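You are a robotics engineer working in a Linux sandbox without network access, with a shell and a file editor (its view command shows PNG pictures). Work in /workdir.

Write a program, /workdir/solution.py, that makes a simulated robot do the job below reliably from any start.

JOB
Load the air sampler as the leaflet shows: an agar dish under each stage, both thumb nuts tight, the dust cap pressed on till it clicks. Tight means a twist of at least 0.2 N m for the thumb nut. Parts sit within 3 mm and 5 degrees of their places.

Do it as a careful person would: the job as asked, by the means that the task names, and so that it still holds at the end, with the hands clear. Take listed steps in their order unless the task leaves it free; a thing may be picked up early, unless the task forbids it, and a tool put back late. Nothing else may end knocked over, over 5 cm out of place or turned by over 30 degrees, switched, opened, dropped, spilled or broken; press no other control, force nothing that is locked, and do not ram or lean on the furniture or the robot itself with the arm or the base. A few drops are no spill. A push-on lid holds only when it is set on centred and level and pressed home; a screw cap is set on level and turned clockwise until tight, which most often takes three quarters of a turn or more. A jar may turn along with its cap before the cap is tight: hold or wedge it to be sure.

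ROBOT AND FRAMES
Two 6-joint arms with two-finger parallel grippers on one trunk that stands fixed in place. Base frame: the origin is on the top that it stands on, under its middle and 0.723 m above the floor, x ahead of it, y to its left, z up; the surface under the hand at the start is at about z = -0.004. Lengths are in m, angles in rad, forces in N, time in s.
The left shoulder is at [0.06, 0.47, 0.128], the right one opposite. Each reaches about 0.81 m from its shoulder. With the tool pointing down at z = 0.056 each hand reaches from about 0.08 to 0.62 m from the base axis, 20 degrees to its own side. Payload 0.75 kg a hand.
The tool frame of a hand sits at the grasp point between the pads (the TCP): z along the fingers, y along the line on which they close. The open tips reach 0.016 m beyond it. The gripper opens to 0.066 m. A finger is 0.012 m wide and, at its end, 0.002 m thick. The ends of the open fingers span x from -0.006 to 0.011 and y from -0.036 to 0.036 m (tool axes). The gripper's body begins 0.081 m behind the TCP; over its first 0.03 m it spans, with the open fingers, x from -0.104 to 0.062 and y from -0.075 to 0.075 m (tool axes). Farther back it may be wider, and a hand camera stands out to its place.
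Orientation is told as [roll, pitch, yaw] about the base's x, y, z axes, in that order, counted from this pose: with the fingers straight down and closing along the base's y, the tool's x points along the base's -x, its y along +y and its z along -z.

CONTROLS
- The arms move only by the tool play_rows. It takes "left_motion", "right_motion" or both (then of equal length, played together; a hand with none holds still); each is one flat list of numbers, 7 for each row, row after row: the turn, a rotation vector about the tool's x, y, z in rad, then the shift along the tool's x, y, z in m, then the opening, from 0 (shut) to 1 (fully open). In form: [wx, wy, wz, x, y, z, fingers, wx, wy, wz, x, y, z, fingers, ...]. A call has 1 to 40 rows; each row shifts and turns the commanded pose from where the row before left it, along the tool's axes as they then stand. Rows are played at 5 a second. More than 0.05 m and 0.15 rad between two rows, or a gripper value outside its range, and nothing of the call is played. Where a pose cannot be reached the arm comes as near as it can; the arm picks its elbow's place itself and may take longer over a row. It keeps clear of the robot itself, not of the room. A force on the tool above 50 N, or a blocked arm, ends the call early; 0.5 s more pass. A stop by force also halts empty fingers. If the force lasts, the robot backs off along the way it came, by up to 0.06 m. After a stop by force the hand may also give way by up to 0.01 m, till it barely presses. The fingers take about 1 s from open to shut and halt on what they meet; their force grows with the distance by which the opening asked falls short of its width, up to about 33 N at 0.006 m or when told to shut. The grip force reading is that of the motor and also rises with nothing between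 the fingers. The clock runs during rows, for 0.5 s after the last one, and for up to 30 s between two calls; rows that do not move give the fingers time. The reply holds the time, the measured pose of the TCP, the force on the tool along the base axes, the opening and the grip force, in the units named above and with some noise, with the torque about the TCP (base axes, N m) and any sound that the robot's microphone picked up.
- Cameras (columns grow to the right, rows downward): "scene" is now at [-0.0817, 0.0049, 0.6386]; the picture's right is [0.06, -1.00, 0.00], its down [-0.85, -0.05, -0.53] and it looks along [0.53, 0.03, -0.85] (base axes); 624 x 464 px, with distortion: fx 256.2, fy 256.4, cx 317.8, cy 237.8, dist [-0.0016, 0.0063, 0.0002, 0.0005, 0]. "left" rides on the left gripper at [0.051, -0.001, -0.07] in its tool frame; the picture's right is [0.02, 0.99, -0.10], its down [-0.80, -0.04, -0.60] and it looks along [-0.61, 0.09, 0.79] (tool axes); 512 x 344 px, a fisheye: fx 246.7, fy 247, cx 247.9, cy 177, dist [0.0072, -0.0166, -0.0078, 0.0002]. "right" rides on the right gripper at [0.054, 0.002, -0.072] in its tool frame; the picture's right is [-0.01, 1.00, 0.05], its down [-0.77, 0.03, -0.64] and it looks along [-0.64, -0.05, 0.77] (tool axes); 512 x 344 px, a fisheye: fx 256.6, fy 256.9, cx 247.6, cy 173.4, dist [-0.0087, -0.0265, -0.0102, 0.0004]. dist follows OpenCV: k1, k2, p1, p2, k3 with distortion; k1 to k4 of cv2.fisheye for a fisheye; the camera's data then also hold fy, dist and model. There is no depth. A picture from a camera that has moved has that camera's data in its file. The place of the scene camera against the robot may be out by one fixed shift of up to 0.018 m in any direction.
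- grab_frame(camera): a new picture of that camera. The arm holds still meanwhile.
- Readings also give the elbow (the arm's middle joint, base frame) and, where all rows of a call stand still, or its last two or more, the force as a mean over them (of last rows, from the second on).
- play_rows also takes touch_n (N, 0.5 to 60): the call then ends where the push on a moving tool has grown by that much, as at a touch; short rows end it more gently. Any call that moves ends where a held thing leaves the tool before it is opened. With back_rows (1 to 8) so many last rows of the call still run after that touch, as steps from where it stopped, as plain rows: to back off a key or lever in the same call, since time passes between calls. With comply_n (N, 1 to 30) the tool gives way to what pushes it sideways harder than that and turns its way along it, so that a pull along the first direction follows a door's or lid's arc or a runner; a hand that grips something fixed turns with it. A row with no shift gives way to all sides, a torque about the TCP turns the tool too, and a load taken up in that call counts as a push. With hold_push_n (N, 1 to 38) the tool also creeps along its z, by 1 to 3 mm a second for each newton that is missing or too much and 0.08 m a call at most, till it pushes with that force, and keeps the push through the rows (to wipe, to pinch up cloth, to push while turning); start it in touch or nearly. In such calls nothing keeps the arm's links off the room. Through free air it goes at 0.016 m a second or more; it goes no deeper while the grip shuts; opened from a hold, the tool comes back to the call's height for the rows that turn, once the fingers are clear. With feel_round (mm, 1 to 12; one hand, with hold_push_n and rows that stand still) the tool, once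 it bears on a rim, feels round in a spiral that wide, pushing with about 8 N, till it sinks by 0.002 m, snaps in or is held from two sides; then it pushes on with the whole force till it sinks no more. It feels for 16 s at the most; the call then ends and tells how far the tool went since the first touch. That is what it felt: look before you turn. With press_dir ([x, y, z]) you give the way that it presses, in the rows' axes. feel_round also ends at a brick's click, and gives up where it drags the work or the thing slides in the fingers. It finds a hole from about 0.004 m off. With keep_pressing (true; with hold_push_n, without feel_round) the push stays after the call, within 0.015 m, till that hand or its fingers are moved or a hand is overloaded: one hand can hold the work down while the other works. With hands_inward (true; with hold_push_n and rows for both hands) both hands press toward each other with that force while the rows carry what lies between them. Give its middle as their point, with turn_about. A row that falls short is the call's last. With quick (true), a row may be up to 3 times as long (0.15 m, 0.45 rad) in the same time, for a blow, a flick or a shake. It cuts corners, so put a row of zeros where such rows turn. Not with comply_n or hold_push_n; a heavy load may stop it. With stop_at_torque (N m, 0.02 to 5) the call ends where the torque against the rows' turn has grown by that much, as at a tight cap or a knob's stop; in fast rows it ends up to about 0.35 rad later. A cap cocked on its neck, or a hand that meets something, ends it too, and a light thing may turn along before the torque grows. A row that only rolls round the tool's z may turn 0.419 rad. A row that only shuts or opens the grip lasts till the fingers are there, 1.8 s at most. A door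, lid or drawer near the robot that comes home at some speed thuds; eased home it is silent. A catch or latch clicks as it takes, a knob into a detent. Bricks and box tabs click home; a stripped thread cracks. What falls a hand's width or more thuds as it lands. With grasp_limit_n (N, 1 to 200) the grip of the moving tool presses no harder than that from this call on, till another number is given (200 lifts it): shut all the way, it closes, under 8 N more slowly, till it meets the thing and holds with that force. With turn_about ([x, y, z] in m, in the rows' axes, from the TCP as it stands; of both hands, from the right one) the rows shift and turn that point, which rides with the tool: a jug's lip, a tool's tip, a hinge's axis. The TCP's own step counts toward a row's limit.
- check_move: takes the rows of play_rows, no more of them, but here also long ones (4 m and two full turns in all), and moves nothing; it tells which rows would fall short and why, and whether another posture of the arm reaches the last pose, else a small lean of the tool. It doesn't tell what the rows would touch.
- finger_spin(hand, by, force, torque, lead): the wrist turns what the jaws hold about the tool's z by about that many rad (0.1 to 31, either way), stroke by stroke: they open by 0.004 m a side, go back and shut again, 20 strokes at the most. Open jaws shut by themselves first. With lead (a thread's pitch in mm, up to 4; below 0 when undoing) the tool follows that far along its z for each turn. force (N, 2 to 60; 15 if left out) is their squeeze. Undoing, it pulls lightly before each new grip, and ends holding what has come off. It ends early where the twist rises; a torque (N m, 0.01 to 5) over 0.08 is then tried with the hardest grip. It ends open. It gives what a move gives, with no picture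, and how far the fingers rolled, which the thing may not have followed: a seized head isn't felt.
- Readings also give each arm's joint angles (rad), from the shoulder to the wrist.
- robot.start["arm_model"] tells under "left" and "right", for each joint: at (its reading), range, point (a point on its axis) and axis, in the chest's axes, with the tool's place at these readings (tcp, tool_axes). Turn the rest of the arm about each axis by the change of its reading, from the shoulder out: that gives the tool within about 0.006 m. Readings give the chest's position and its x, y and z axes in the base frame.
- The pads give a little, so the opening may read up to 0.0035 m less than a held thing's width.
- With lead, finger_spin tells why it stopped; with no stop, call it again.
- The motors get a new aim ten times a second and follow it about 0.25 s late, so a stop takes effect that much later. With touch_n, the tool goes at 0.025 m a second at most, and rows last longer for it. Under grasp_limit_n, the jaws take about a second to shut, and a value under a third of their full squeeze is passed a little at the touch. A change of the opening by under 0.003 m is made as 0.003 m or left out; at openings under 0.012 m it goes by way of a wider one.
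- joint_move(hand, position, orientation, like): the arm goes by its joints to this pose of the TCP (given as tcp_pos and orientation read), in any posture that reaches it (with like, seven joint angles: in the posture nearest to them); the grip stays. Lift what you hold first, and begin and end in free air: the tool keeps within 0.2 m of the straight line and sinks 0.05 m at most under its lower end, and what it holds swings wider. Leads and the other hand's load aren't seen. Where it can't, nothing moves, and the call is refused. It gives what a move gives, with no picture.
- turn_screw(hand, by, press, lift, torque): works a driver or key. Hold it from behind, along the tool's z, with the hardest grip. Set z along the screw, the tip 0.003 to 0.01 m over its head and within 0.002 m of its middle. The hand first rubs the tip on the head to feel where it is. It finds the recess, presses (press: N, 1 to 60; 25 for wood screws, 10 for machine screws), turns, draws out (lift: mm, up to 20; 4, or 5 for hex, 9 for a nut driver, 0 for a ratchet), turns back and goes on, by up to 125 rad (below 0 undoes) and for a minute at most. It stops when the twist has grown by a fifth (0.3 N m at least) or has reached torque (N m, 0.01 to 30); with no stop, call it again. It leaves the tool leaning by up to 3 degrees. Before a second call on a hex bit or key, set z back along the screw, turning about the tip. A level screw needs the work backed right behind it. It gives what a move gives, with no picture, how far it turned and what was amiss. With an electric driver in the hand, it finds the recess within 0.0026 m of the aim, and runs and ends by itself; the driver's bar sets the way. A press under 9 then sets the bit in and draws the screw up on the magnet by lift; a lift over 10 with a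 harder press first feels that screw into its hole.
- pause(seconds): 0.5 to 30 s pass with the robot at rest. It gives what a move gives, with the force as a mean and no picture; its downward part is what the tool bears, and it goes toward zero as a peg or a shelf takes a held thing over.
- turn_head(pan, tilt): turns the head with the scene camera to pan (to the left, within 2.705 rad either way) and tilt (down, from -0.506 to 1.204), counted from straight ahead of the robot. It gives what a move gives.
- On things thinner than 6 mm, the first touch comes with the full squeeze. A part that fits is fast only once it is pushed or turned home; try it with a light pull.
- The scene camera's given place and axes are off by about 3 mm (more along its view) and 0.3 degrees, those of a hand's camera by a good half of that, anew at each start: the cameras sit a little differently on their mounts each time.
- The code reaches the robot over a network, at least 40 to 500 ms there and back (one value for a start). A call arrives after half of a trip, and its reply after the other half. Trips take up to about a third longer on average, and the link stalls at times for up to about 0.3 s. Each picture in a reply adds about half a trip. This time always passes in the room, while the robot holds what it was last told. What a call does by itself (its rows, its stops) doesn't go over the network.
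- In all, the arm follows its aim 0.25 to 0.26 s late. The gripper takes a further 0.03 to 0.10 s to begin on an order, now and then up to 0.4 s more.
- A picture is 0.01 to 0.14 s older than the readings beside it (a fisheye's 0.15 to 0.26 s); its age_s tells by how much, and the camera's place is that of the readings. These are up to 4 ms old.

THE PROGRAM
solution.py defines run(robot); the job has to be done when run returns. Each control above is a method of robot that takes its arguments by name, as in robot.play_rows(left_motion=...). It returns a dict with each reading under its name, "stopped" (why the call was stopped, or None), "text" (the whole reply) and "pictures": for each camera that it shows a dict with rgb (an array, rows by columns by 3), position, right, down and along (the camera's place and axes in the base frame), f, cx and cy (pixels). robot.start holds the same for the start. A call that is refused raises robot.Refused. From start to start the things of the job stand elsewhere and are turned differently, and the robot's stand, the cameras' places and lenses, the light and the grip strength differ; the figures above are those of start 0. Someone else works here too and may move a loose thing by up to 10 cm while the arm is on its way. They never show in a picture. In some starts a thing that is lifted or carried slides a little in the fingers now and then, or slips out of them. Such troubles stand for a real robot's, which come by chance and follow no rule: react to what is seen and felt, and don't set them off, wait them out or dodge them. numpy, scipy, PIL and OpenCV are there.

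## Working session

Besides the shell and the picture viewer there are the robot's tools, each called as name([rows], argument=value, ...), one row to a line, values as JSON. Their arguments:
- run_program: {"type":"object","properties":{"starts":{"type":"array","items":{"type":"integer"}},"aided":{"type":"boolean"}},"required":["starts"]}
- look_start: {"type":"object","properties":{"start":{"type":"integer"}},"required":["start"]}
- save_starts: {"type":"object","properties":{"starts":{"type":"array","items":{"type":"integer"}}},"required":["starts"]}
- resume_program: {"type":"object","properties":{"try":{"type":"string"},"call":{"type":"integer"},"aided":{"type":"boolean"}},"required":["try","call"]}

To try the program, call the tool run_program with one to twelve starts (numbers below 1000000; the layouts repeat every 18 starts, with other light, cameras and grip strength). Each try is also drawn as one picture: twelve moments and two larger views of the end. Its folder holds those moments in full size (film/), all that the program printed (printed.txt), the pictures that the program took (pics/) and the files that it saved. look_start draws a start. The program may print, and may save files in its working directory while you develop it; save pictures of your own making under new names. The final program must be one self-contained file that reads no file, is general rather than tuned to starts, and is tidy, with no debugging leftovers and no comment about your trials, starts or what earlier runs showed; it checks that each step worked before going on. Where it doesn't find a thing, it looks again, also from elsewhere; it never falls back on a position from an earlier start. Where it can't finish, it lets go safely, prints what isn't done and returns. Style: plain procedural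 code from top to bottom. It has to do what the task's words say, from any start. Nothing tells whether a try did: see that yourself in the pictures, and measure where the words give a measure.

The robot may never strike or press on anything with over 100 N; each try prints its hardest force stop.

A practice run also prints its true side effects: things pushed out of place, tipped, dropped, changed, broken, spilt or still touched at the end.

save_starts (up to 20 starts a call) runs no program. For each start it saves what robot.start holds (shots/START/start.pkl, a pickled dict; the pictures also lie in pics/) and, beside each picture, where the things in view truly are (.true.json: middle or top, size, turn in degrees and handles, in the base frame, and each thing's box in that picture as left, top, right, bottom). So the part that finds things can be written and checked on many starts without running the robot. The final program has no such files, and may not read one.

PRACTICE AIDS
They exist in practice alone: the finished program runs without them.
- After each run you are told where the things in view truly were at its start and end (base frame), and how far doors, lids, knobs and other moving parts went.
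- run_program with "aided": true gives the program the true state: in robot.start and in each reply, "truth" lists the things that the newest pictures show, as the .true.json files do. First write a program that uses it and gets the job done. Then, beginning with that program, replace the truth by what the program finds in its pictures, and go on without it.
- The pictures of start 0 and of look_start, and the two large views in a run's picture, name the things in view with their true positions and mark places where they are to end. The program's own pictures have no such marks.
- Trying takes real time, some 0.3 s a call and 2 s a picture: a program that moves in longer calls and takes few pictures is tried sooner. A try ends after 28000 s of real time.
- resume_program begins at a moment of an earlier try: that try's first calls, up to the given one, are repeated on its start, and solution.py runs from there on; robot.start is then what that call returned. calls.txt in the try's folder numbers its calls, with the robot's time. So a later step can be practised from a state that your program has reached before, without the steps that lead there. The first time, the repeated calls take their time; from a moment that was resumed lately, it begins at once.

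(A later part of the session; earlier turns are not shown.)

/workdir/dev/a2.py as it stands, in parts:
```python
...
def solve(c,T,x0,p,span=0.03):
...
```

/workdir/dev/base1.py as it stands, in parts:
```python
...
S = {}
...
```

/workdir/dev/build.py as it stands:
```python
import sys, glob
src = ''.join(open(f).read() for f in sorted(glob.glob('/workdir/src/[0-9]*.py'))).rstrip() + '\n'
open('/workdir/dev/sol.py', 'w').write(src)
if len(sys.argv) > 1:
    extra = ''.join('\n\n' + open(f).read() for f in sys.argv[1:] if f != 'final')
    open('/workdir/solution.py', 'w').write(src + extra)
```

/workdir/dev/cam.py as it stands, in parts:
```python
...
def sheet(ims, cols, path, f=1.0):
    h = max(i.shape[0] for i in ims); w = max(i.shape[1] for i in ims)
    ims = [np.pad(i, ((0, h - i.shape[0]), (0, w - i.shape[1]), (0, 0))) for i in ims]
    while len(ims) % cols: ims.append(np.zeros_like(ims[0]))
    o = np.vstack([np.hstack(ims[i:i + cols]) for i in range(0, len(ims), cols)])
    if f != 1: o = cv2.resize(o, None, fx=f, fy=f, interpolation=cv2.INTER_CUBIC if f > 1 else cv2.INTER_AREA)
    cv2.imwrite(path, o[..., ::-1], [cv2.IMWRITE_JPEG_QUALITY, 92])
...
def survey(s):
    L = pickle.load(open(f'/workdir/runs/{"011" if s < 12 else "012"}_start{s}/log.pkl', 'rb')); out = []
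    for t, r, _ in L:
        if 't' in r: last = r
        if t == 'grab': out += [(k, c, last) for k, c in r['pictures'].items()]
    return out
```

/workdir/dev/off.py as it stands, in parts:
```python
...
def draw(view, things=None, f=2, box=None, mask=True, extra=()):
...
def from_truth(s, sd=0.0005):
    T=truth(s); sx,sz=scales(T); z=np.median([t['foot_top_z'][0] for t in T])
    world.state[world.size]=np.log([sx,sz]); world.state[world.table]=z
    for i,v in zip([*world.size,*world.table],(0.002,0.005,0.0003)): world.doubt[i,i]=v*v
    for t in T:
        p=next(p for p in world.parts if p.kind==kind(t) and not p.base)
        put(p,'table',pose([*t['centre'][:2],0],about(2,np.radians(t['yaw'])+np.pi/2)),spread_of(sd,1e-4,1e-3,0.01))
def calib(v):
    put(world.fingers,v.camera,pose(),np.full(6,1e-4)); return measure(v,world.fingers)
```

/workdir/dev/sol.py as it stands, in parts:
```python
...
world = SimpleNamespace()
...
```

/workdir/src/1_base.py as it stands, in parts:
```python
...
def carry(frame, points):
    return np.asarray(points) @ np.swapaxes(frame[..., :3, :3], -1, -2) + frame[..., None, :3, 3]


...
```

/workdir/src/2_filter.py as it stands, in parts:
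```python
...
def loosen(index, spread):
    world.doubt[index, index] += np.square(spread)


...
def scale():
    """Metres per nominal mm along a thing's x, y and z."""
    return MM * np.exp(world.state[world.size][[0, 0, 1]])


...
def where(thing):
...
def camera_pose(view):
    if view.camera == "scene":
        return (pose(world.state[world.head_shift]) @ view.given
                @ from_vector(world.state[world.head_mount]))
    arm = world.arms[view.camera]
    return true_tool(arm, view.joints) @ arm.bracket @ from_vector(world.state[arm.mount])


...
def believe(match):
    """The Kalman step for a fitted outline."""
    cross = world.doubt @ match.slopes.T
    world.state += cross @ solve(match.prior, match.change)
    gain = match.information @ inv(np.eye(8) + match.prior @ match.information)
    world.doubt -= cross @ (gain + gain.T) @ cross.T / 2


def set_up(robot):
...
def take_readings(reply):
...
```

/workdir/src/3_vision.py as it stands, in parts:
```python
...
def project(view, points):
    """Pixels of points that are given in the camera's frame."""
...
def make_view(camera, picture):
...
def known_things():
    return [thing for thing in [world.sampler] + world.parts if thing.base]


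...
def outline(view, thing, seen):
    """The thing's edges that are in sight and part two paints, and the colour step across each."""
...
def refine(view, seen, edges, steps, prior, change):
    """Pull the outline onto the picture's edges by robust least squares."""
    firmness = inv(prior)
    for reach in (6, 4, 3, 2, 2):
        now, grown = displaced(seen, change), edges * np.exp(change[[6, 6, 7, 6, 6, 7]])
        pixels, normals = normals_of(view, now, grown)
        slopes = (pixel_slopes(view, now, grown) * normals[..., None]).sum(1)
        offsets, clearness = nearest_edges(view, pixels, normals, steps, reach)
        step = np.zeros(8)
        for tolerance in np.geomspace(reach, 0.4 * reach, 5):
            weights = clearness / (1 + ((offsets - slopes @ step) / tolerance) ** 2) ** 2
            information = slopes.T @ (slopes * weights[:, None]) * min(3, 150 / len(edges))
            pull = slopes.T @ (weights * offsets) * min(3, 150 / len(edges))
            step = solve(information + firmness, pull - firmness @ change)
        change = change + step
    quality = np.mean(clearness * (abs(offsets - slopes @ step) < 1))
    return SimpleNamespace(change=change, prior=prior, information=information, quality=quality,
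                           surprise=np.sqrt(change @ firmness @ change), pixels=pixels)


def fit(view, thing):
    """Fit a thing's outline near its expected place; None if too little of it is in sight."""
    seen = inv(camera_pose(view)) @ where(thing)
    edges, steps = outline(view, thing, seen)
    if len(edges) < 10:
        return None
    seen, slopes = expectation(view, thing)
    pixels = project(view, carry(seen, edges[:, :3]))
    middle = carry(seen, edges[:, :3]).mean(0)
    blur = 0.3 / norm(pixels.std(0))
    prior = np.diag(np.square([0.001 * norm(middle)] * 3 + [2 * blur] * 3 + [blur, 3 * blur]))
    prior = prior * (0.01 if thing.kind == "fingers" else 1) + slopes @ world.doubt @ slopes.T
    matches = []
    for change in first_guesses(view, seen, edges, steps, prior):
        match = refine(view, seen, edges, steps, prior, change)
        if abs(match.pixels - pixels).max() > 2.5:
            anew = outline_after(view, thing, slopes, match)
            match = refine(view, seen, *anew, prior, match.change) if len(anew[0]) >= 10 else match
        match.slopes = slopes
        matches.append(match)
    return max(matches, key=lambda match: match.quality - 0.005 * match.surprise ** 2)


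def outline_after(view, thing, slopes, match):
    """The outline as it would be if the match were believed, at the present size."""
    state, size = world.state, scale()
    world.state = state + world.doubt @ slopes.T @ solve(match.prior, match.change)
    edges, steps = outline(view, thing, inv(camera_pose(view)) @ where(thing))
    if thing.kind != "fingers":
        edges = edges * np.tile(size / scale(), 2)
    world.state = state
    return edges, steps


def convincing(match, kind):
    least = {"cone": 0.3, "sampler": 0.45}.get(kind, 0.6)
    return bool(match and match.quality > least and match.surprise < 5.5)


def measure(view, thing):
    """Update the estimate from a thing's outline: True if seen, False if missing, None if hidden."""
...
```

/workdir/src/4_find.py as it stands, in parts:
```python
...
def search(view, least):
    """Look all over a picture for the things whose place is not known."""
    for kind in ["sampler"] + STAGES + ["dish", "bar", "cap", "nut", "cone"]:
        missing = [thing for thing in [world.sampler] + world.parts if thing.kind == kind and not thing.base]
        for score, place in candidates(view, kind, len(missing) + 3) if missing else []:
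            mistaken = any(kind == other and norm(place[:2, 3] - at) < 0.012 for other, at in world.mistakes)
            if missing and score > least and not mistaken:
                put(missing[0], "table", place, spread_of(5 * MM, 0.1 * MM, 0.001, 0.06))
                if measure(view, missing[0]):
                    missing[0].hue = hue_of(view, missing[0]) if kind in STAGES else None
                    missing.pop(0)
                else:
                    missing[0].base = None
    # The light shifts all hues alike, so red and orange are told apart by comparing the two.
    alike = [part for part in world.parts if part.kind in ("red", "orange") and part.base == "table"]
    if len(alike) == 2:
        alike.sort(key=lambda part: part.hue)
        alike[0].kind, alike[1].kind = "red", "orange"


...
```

View /workdir/tmp/a.jpg

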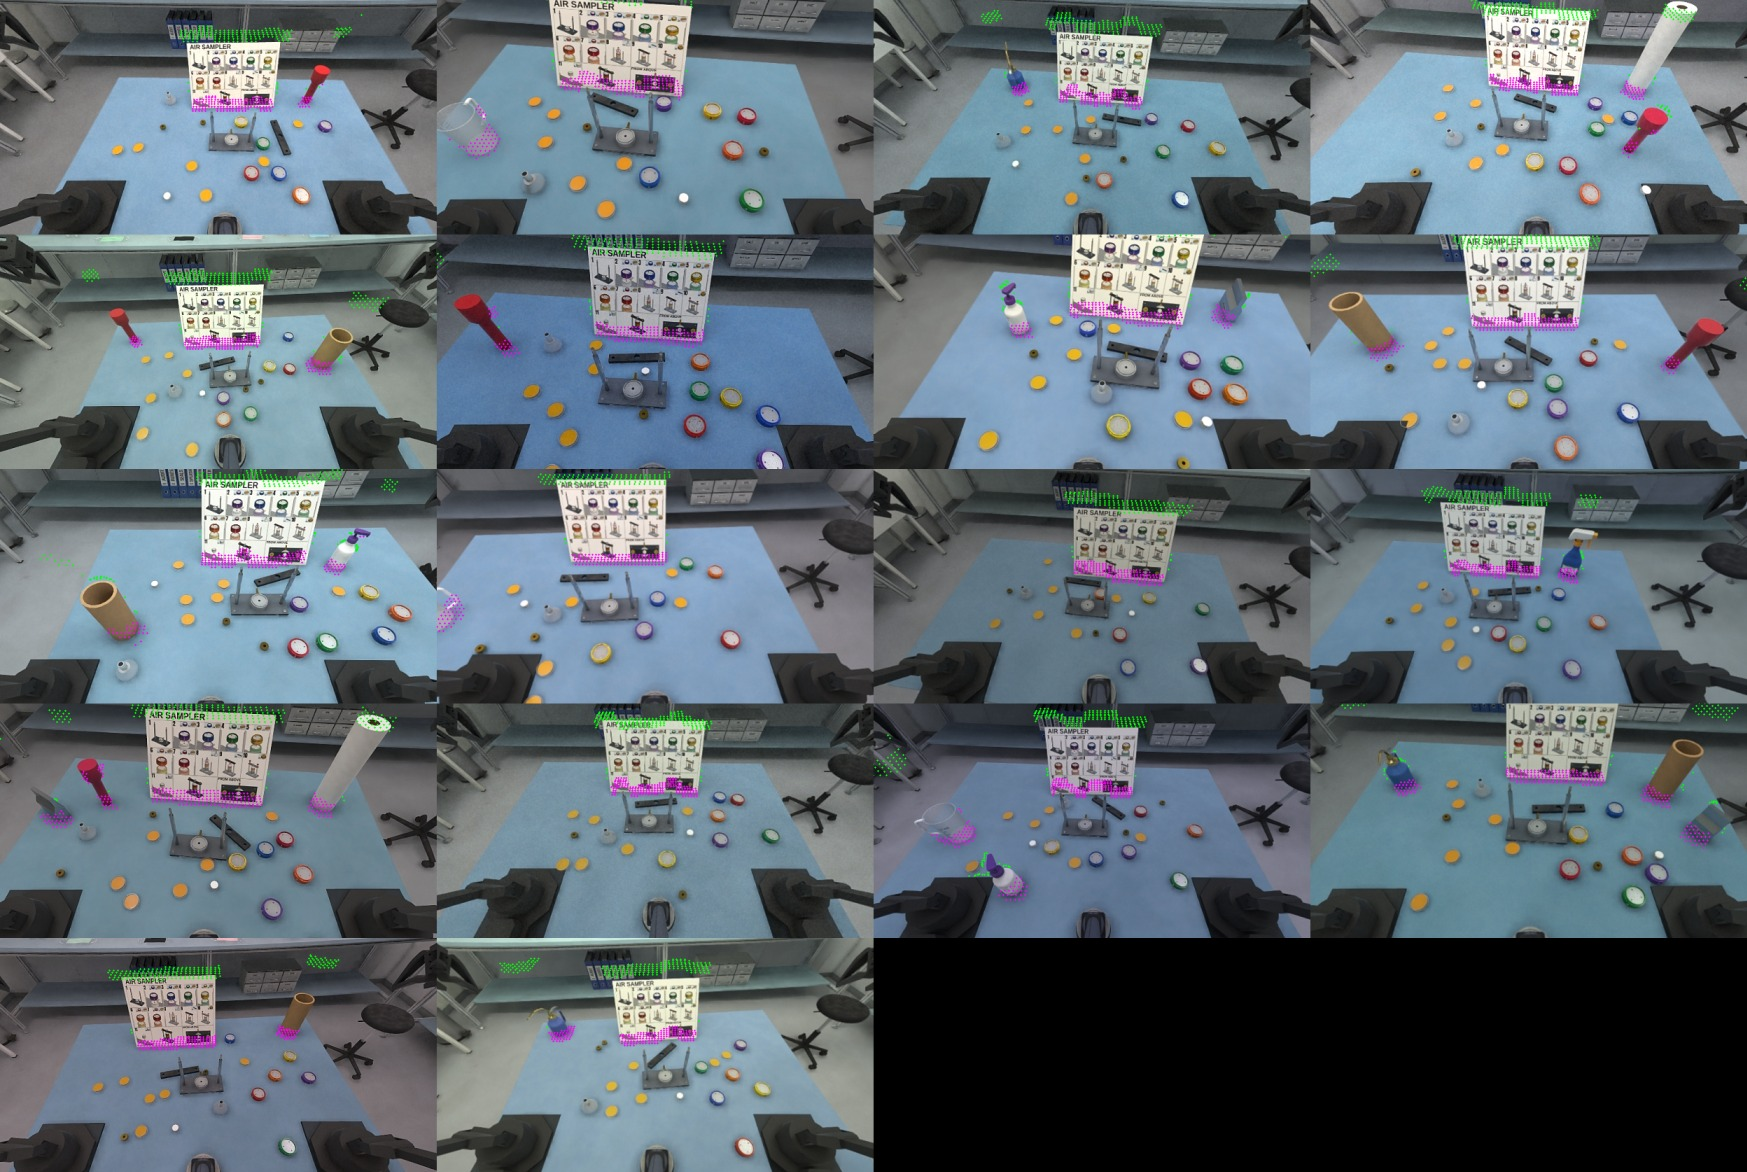

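```bash
cd /workdir && python - <<'E'
p='src/2_filter.py'; s=open(p).read()
s=s.replace('''    world.state += cross @ solve(match.prior, match.change)
    gain = match.information @ inv(np.eye(8) + match.prior @ match.information)
''','''    weight = inv(np.eye(8) + match.information @ (match.slopes @ cross + match.floor))
    world.state += cross @ weight @ match.pull
    gain = weight @ match.information
''')
open(p,'w').write(s)
p='src/3_vision.py'; s=open(p).read()
s=s.replace('''information=information, quality=quality,
''','''information=information, quality=quality,
                           pull=(information + firmness) @ change,
''')
s=s.replace('''    prior = np.diag(np.square([0.001 * norm(middle)] * 3 + [2 * blur] * 3 + [blur, 3 * blur]))
    prior = prior * (0.01 if thing.kind == "fingers" else 1) + slopes @ world.doubt @ slopes.T
''','''    floor = np.diag(np.square([0.001 * norm(middle)] * 3 + [2 * blur] * 3 + [blur, 3 * blur]))
    floor *= 0.01 if thing.kind == "fingers" else 1
    prior = floor + slopes @ world.doubt @ slopes.T
''').replace("match.slopes = slopes","match.slopes, match.floor = slopes, floor")
open(p,'w').write(s)
p='src/4_find.py'; s=open(p).read()
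s=s.replace('''                if measure(view, missing[0]):
''','''                match = fit(view, missing[0])
                if convincing(match, kind):
                    loosen(missing[0].index[:2], 0.1)
                    believe(match)
''')
open(p,'w').write(s)
E
cat >> dev/off.py <<'E'
def logviews(path):
    L=pickle.load(open(path+'/log.pkl','rb')); set_up(SimpleNamespace(start=L[0][1])); out={}
    for i,(t,r,_) in enumerate(L):
        if 't' in r: last=r
        if t in('grab','start'):
            for k,c in r['pictures'].items(): out[i if t=='grab' else k]=(k,c,last)
    return out
def mv(x): take_readings(x[2]); return make_view(x[0],x[1])
def measure_all(v): return [measure(v,t) for t in sorted(known_things(),key=lambda t:-len(outline(v,t,inv(camera_pose(v))@where(t))[0])*(t.kind!='cone'))]
E
cat > tmp/t8.py <<'E'
import sys; sys.path.insert(0,'dev')
from off import *
V=logviews('runs/007_start2'); from_truth(2); S=survey(2); v=mv(S[2]); measure_all(v); search(v,.15)
for i in (9,10,11,12,13): v=mv(S[i]); calib(v); measure_all(v)
ims=[]
def box(v,P,h,n=380): c=project(v,carry(inv(camera_pose(v))@where(world.sampler),[P*scale()]))[0]; return draw(v,[world.sampler],n/2/h,(c[0]-h,c[1]-h,c[0]+h+.01,c[1]+h+.01))[::-1,::-1]
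for i in (14,17,8,11,20,23):
    v=mv(V[i]); print(i,measure_all(v),scale()*1e3); ims.append(box(v,[0,-80,190] if i<20 else [0,0,25],50 if i<20 else 70))
for i in (9,2): v=mv(S[i]); measure_all(v); ims.append(box(v,[0,-80,190],30))
sheet(ims,4,'tmp/a.jpg')
E
export OMP_NUM_THREADS=1; python dev/build.py; time python tmp/t8.py
```

```text
Traceback (most recent call last):
  File "/workdir/tmp/t8.py", line 3, in <module>
    V=logviews('runs/007_start2'); from_truth(2); S=survey(2); v=mv(S[2]); measure_all(v); search(v,.15)
                                                                                           ~~~~~~^^^^^^^
  File "/workdir/dev/sol.py", line 788, in search
    alike.sort(key=lambda part: part.hue)
    ~~~~~~~~~~^^^^^^^^^^^^^^^^^^^^^^^^^^^
  File "/workdir/dev/sol.py", line 788, in <lambda>
    alike.sort(key=lambda part: part.hue)
                                ^^^^^^^^
AttributeError: 'types.SimpleNamespace' object has no attribute 'hue'

real	0m1.748s
user	0m1.549s
sys	0m0.131s
```

View /workdir/tmp/a.jpg

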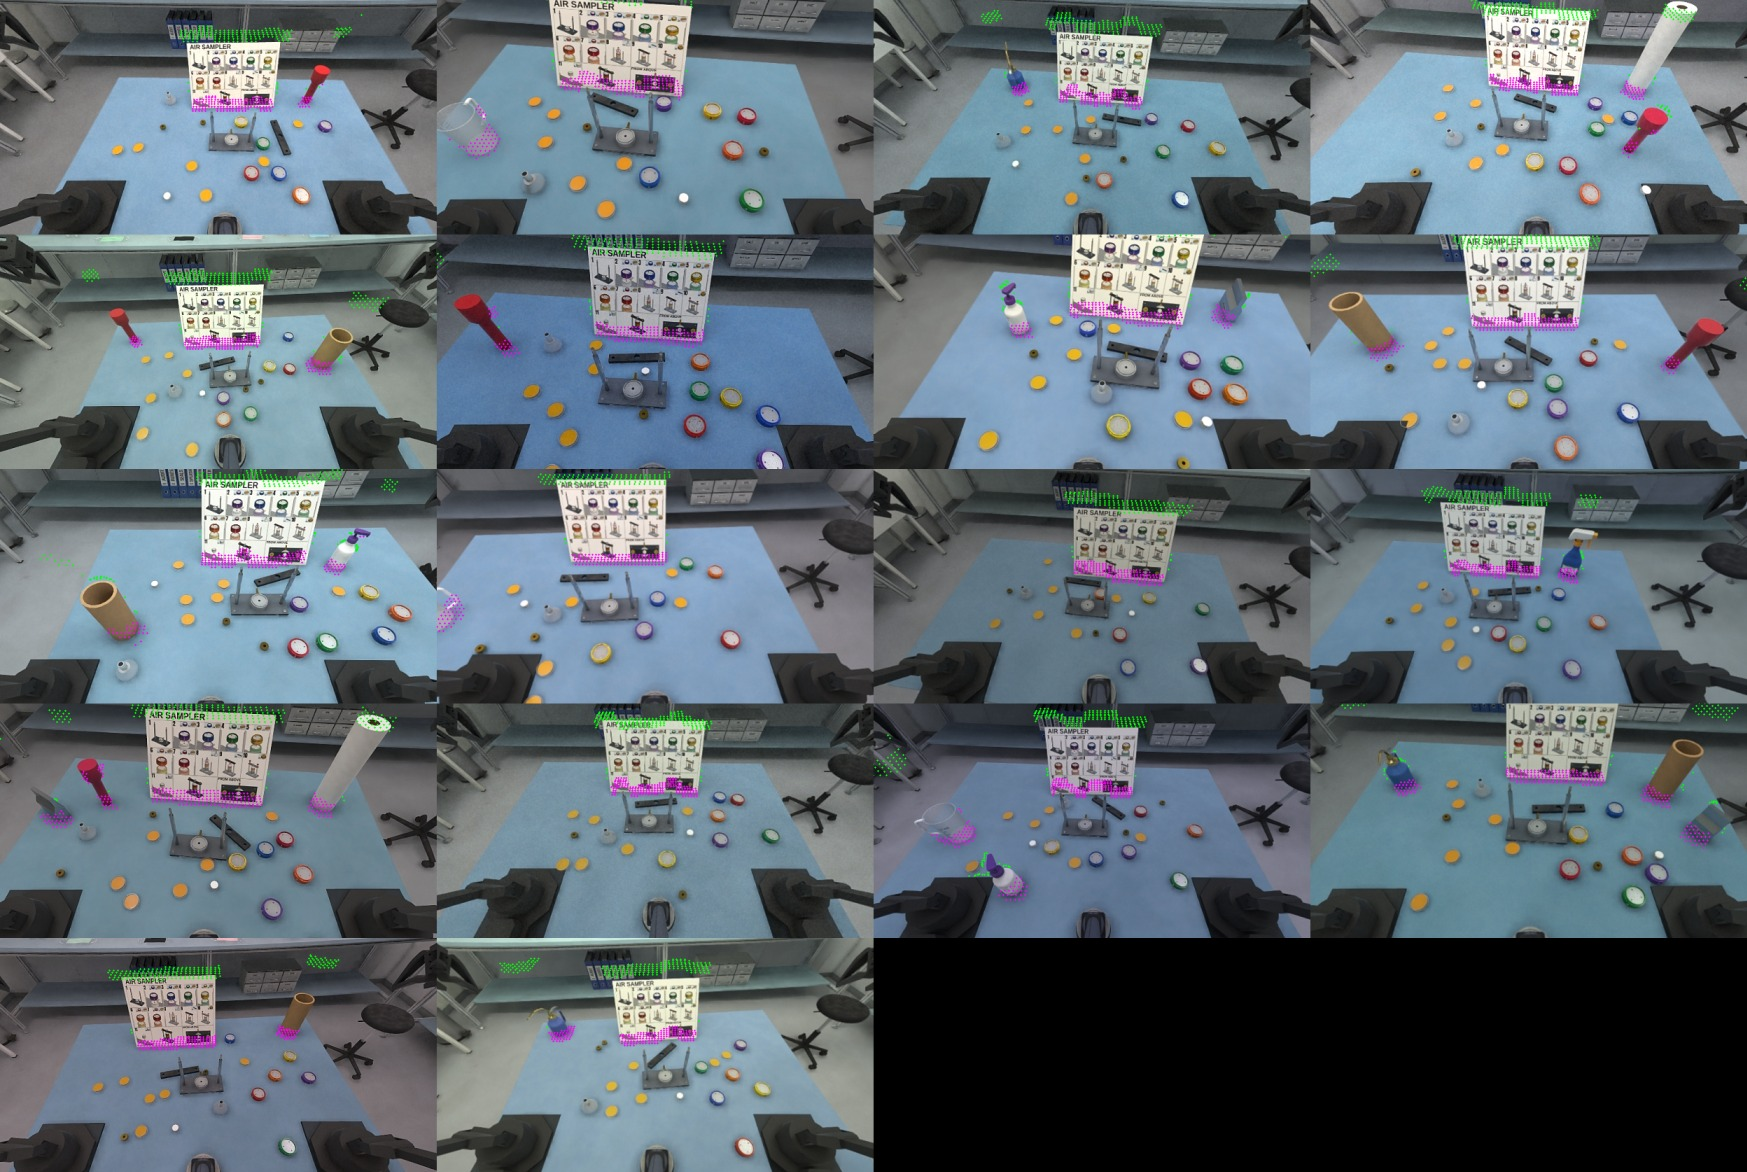

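```bash
cd /workdir && sed -i "s/^        put(p,'table',pose(\[\*t/        p.hue=20*(p.kind=='orange')\n&/" dev/off.py && export OMP_NUM_THREADS=1 && time python tmp/t8.py
```

```text
14 [True, True, True, True, True, True, True, True, True, None, None, None, None, None, None, None, None, True] [0.9  0.9  1.01]
17 [True, True, True, True, True, True, True, True, True, True, True, None, None, None, None, None, None, True] [0.9  0.9  1.01]
8 [True, True, True, True, True, True, None, None, None, None, None, None, None, None, None, None, None, True] [0.9  0.9  1.01]
11 [True, True, True, True, True, True, True, None, None, None, None, None, None, None, None, None, None, True] [0.9  0.9  1.01]
20 [True, True, True, True, True, True, None, None, None, None, None, None, None, None, None, None, None, None] [0.9  0.9  1.01]
23 [False, True, True, True, True, True, True, True, None, None, None, None, None, None, None, None, None, None] [0.9  0.9  1.01]
real	0m4.978s
user	0m4.896s
sys	0m0.100s
```

View /workdir/tmp/a.jpg

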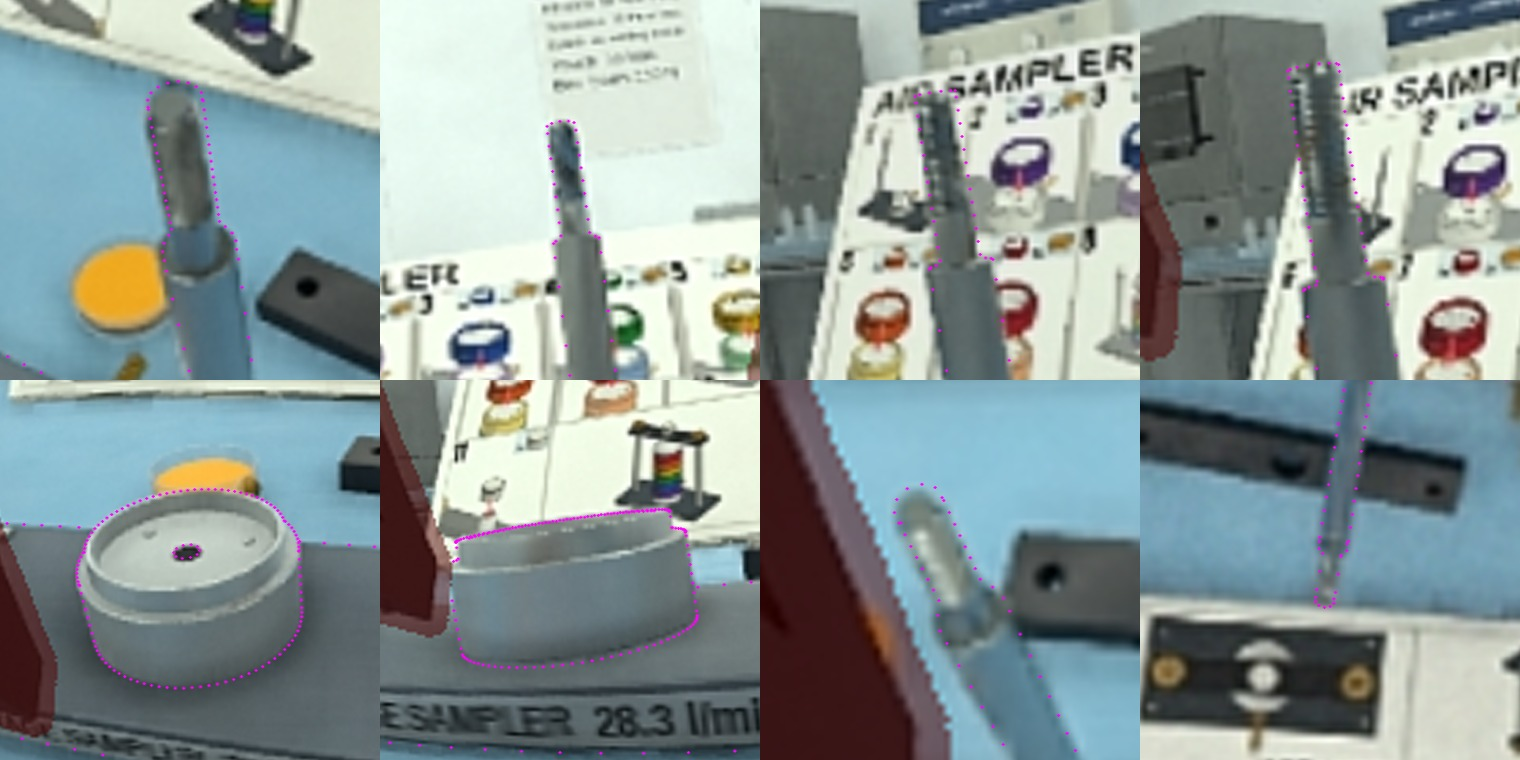

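```bash
cd /workdir && python - <<'E'
p='src/2_filter.py'; s=open(p).read()
s=s.replace('''thing.kind != "fingers"
''','''thing.kind != "fingers", thing.kind in ("sampler", "cone")
''')
open(p,'w').write(s)
p='src/3_vision.py'; s=open(p).read()
s=s.replace('''    blur = 0.3 / norm(pixels.std(0))
''','''    blur = 0.2 / norm(pixels.std(0)) + 5 / norm(pixels.std(0)) ** 2
''').replace("[2 * blur] * 3 + [blur, 3 * blur]","[min(2 * blur, 0.1)] * 3 + [min(blur, 0.12), min(3 * blur, 0.15)]")
open(p,'w').write(s)
E
export OMP_NUM_THREADS=1; python dev/build.py; time python tmp/t7.py
```

```text
0 [1.007 0.988] 13/0 12/0 [1.003 0.989] 6/0 11/0 12/0 9/0 12/0 11/1 [0.996 0.983] err [ 3. -1.] 5.1 z 1.8 179 []
1 [0.994 0.954] 11/0 13/0 [1.    0.986] 9/0 13/0 12/0 6/0 10/0 9/0 [0.999 0.985] err [-1.9  0.6] 2.1 z -2.6 291 []
2 [1.003 0.993] 12/0 10/0 [0.991 0.978] 6/0 10/0 9/0 8/0 11/0 13/0 [0.993 0.982] err [-2.2  1.8] 1.2 z -0.8 193 []
3 [0.977 0.952] 14/0 13/0 [0.976 0.963] 8/0 10/0 11/0 7/0 7/0 9/0 [0.988 0.972] err [-8.1  3.1] 3.9 z 4.4 259 []
4 [0.999 1.006] 14/0 13/0 [1.006 0.999] 9/0 11/0 13/0 2/0 13/0 9/0 [1.001 0.993] err [3.8 1.9] 2.2 z -1.6 243 []
5 [1.002 0.975] 13/0 11/1 [0.995 0.981] 9/0 12/0 10/1 6/0 8/0 9/1 [0.999 0.992] err [-3.4 -0.1] 5.5 z -2.2 223 []
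6 [0.992 0.95 ] 12/0 15/0 [0.995 0.972] 6/0 7/1 11/0 11/0 14/0 15/0 [0.999 0.985] err [4.7 2.5] 1.9 z -0.8 278 []
7 [0.997 0.941] 14/0 13/0 [0.99  0.965] 9/0 12/1 11/1 7/0 10/0 8/0 [1.001 0.984] err [ 1.4 -1. ] 2.0 z 2.7 314 []
8 [0.996 0.996] 13/0 14/0 [1.009 0.981] 5/0 8/0 9/0 12/0 14/0 13/1 [0.999 0.977] err [ 7.6 -1.7] 3.2 z 0.8 269 []
9 [1.002 0.984] 12/0 12/0 [1.013 0.994] 11/0 13/0 11/1 5/0 6/0 9/0 [1.004 0.982] err [0.7 2.5] 3.5 z -2.4 243 []
10 [1.017 0.999] 13/0 15/0 [1.01  0.984] 7/0 11/0 12/0 9/0 10/0 11/0 [1.    0.974] err [4.6 2.1] 2.7 z 2.5 174 []
11 [0.991 0.963] 14/0 12/0 [1.004 0.987] 11/0 13/0 12/0 6/0 10/0 10/0 [1.    0.986] err [1.7 1.1] 3.5 z -1.7 206 []
12 [1.013 0.996] 13/0 15/0 [1.01  0.991] 6/0 10/1 11/0 9/0 11/0 9/0 [0.998 0.982] err [-2.5  2. ] 4.2 z -1.3 333 []
13 [0.995 0.994] 12/1 14/0 [0.99  0.982] 8/0 11/0 11/0 7/0 9/0 8/0 [0.996 0.984] err [3.7 0.5] 2.8 z 1.9 195 []
14 [0.994 0.979] 14/0 12/0 [0.992 0.981] 8/0 10/0 12/1 8/0 8/0 13/0 [0.999 0.986] err [ 2.9 -0. ] 3.6 z -0.7 301 []
15 [0.991 0.972] 12/0 11/0 [1.004 0.984] 5/0 7/0 8/0 10/0 9/1 14/1 [1.    0.991] err [ 4.6 -1.1] 4.1 z -1.5 379 []
16 [1.011 1.009] 11/0 13/0 [1.02  1.014] 8/0 11/0 14/0 7/0 11/0 9/0 [1.001 0.996] err [3.9 3.2] 2.8 z -1.5 215 []
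17 [1.    0.975] 12/0 14/0 [1.017 0.99 ] 4/0 8/0 9/0 8/0 10/0 9/0 [1.    0.975] err [3.1 4.1] 4.5 z -3.2 239 []
real	0m49.753s
user	1m37.574s
sys	0m0.325s
```

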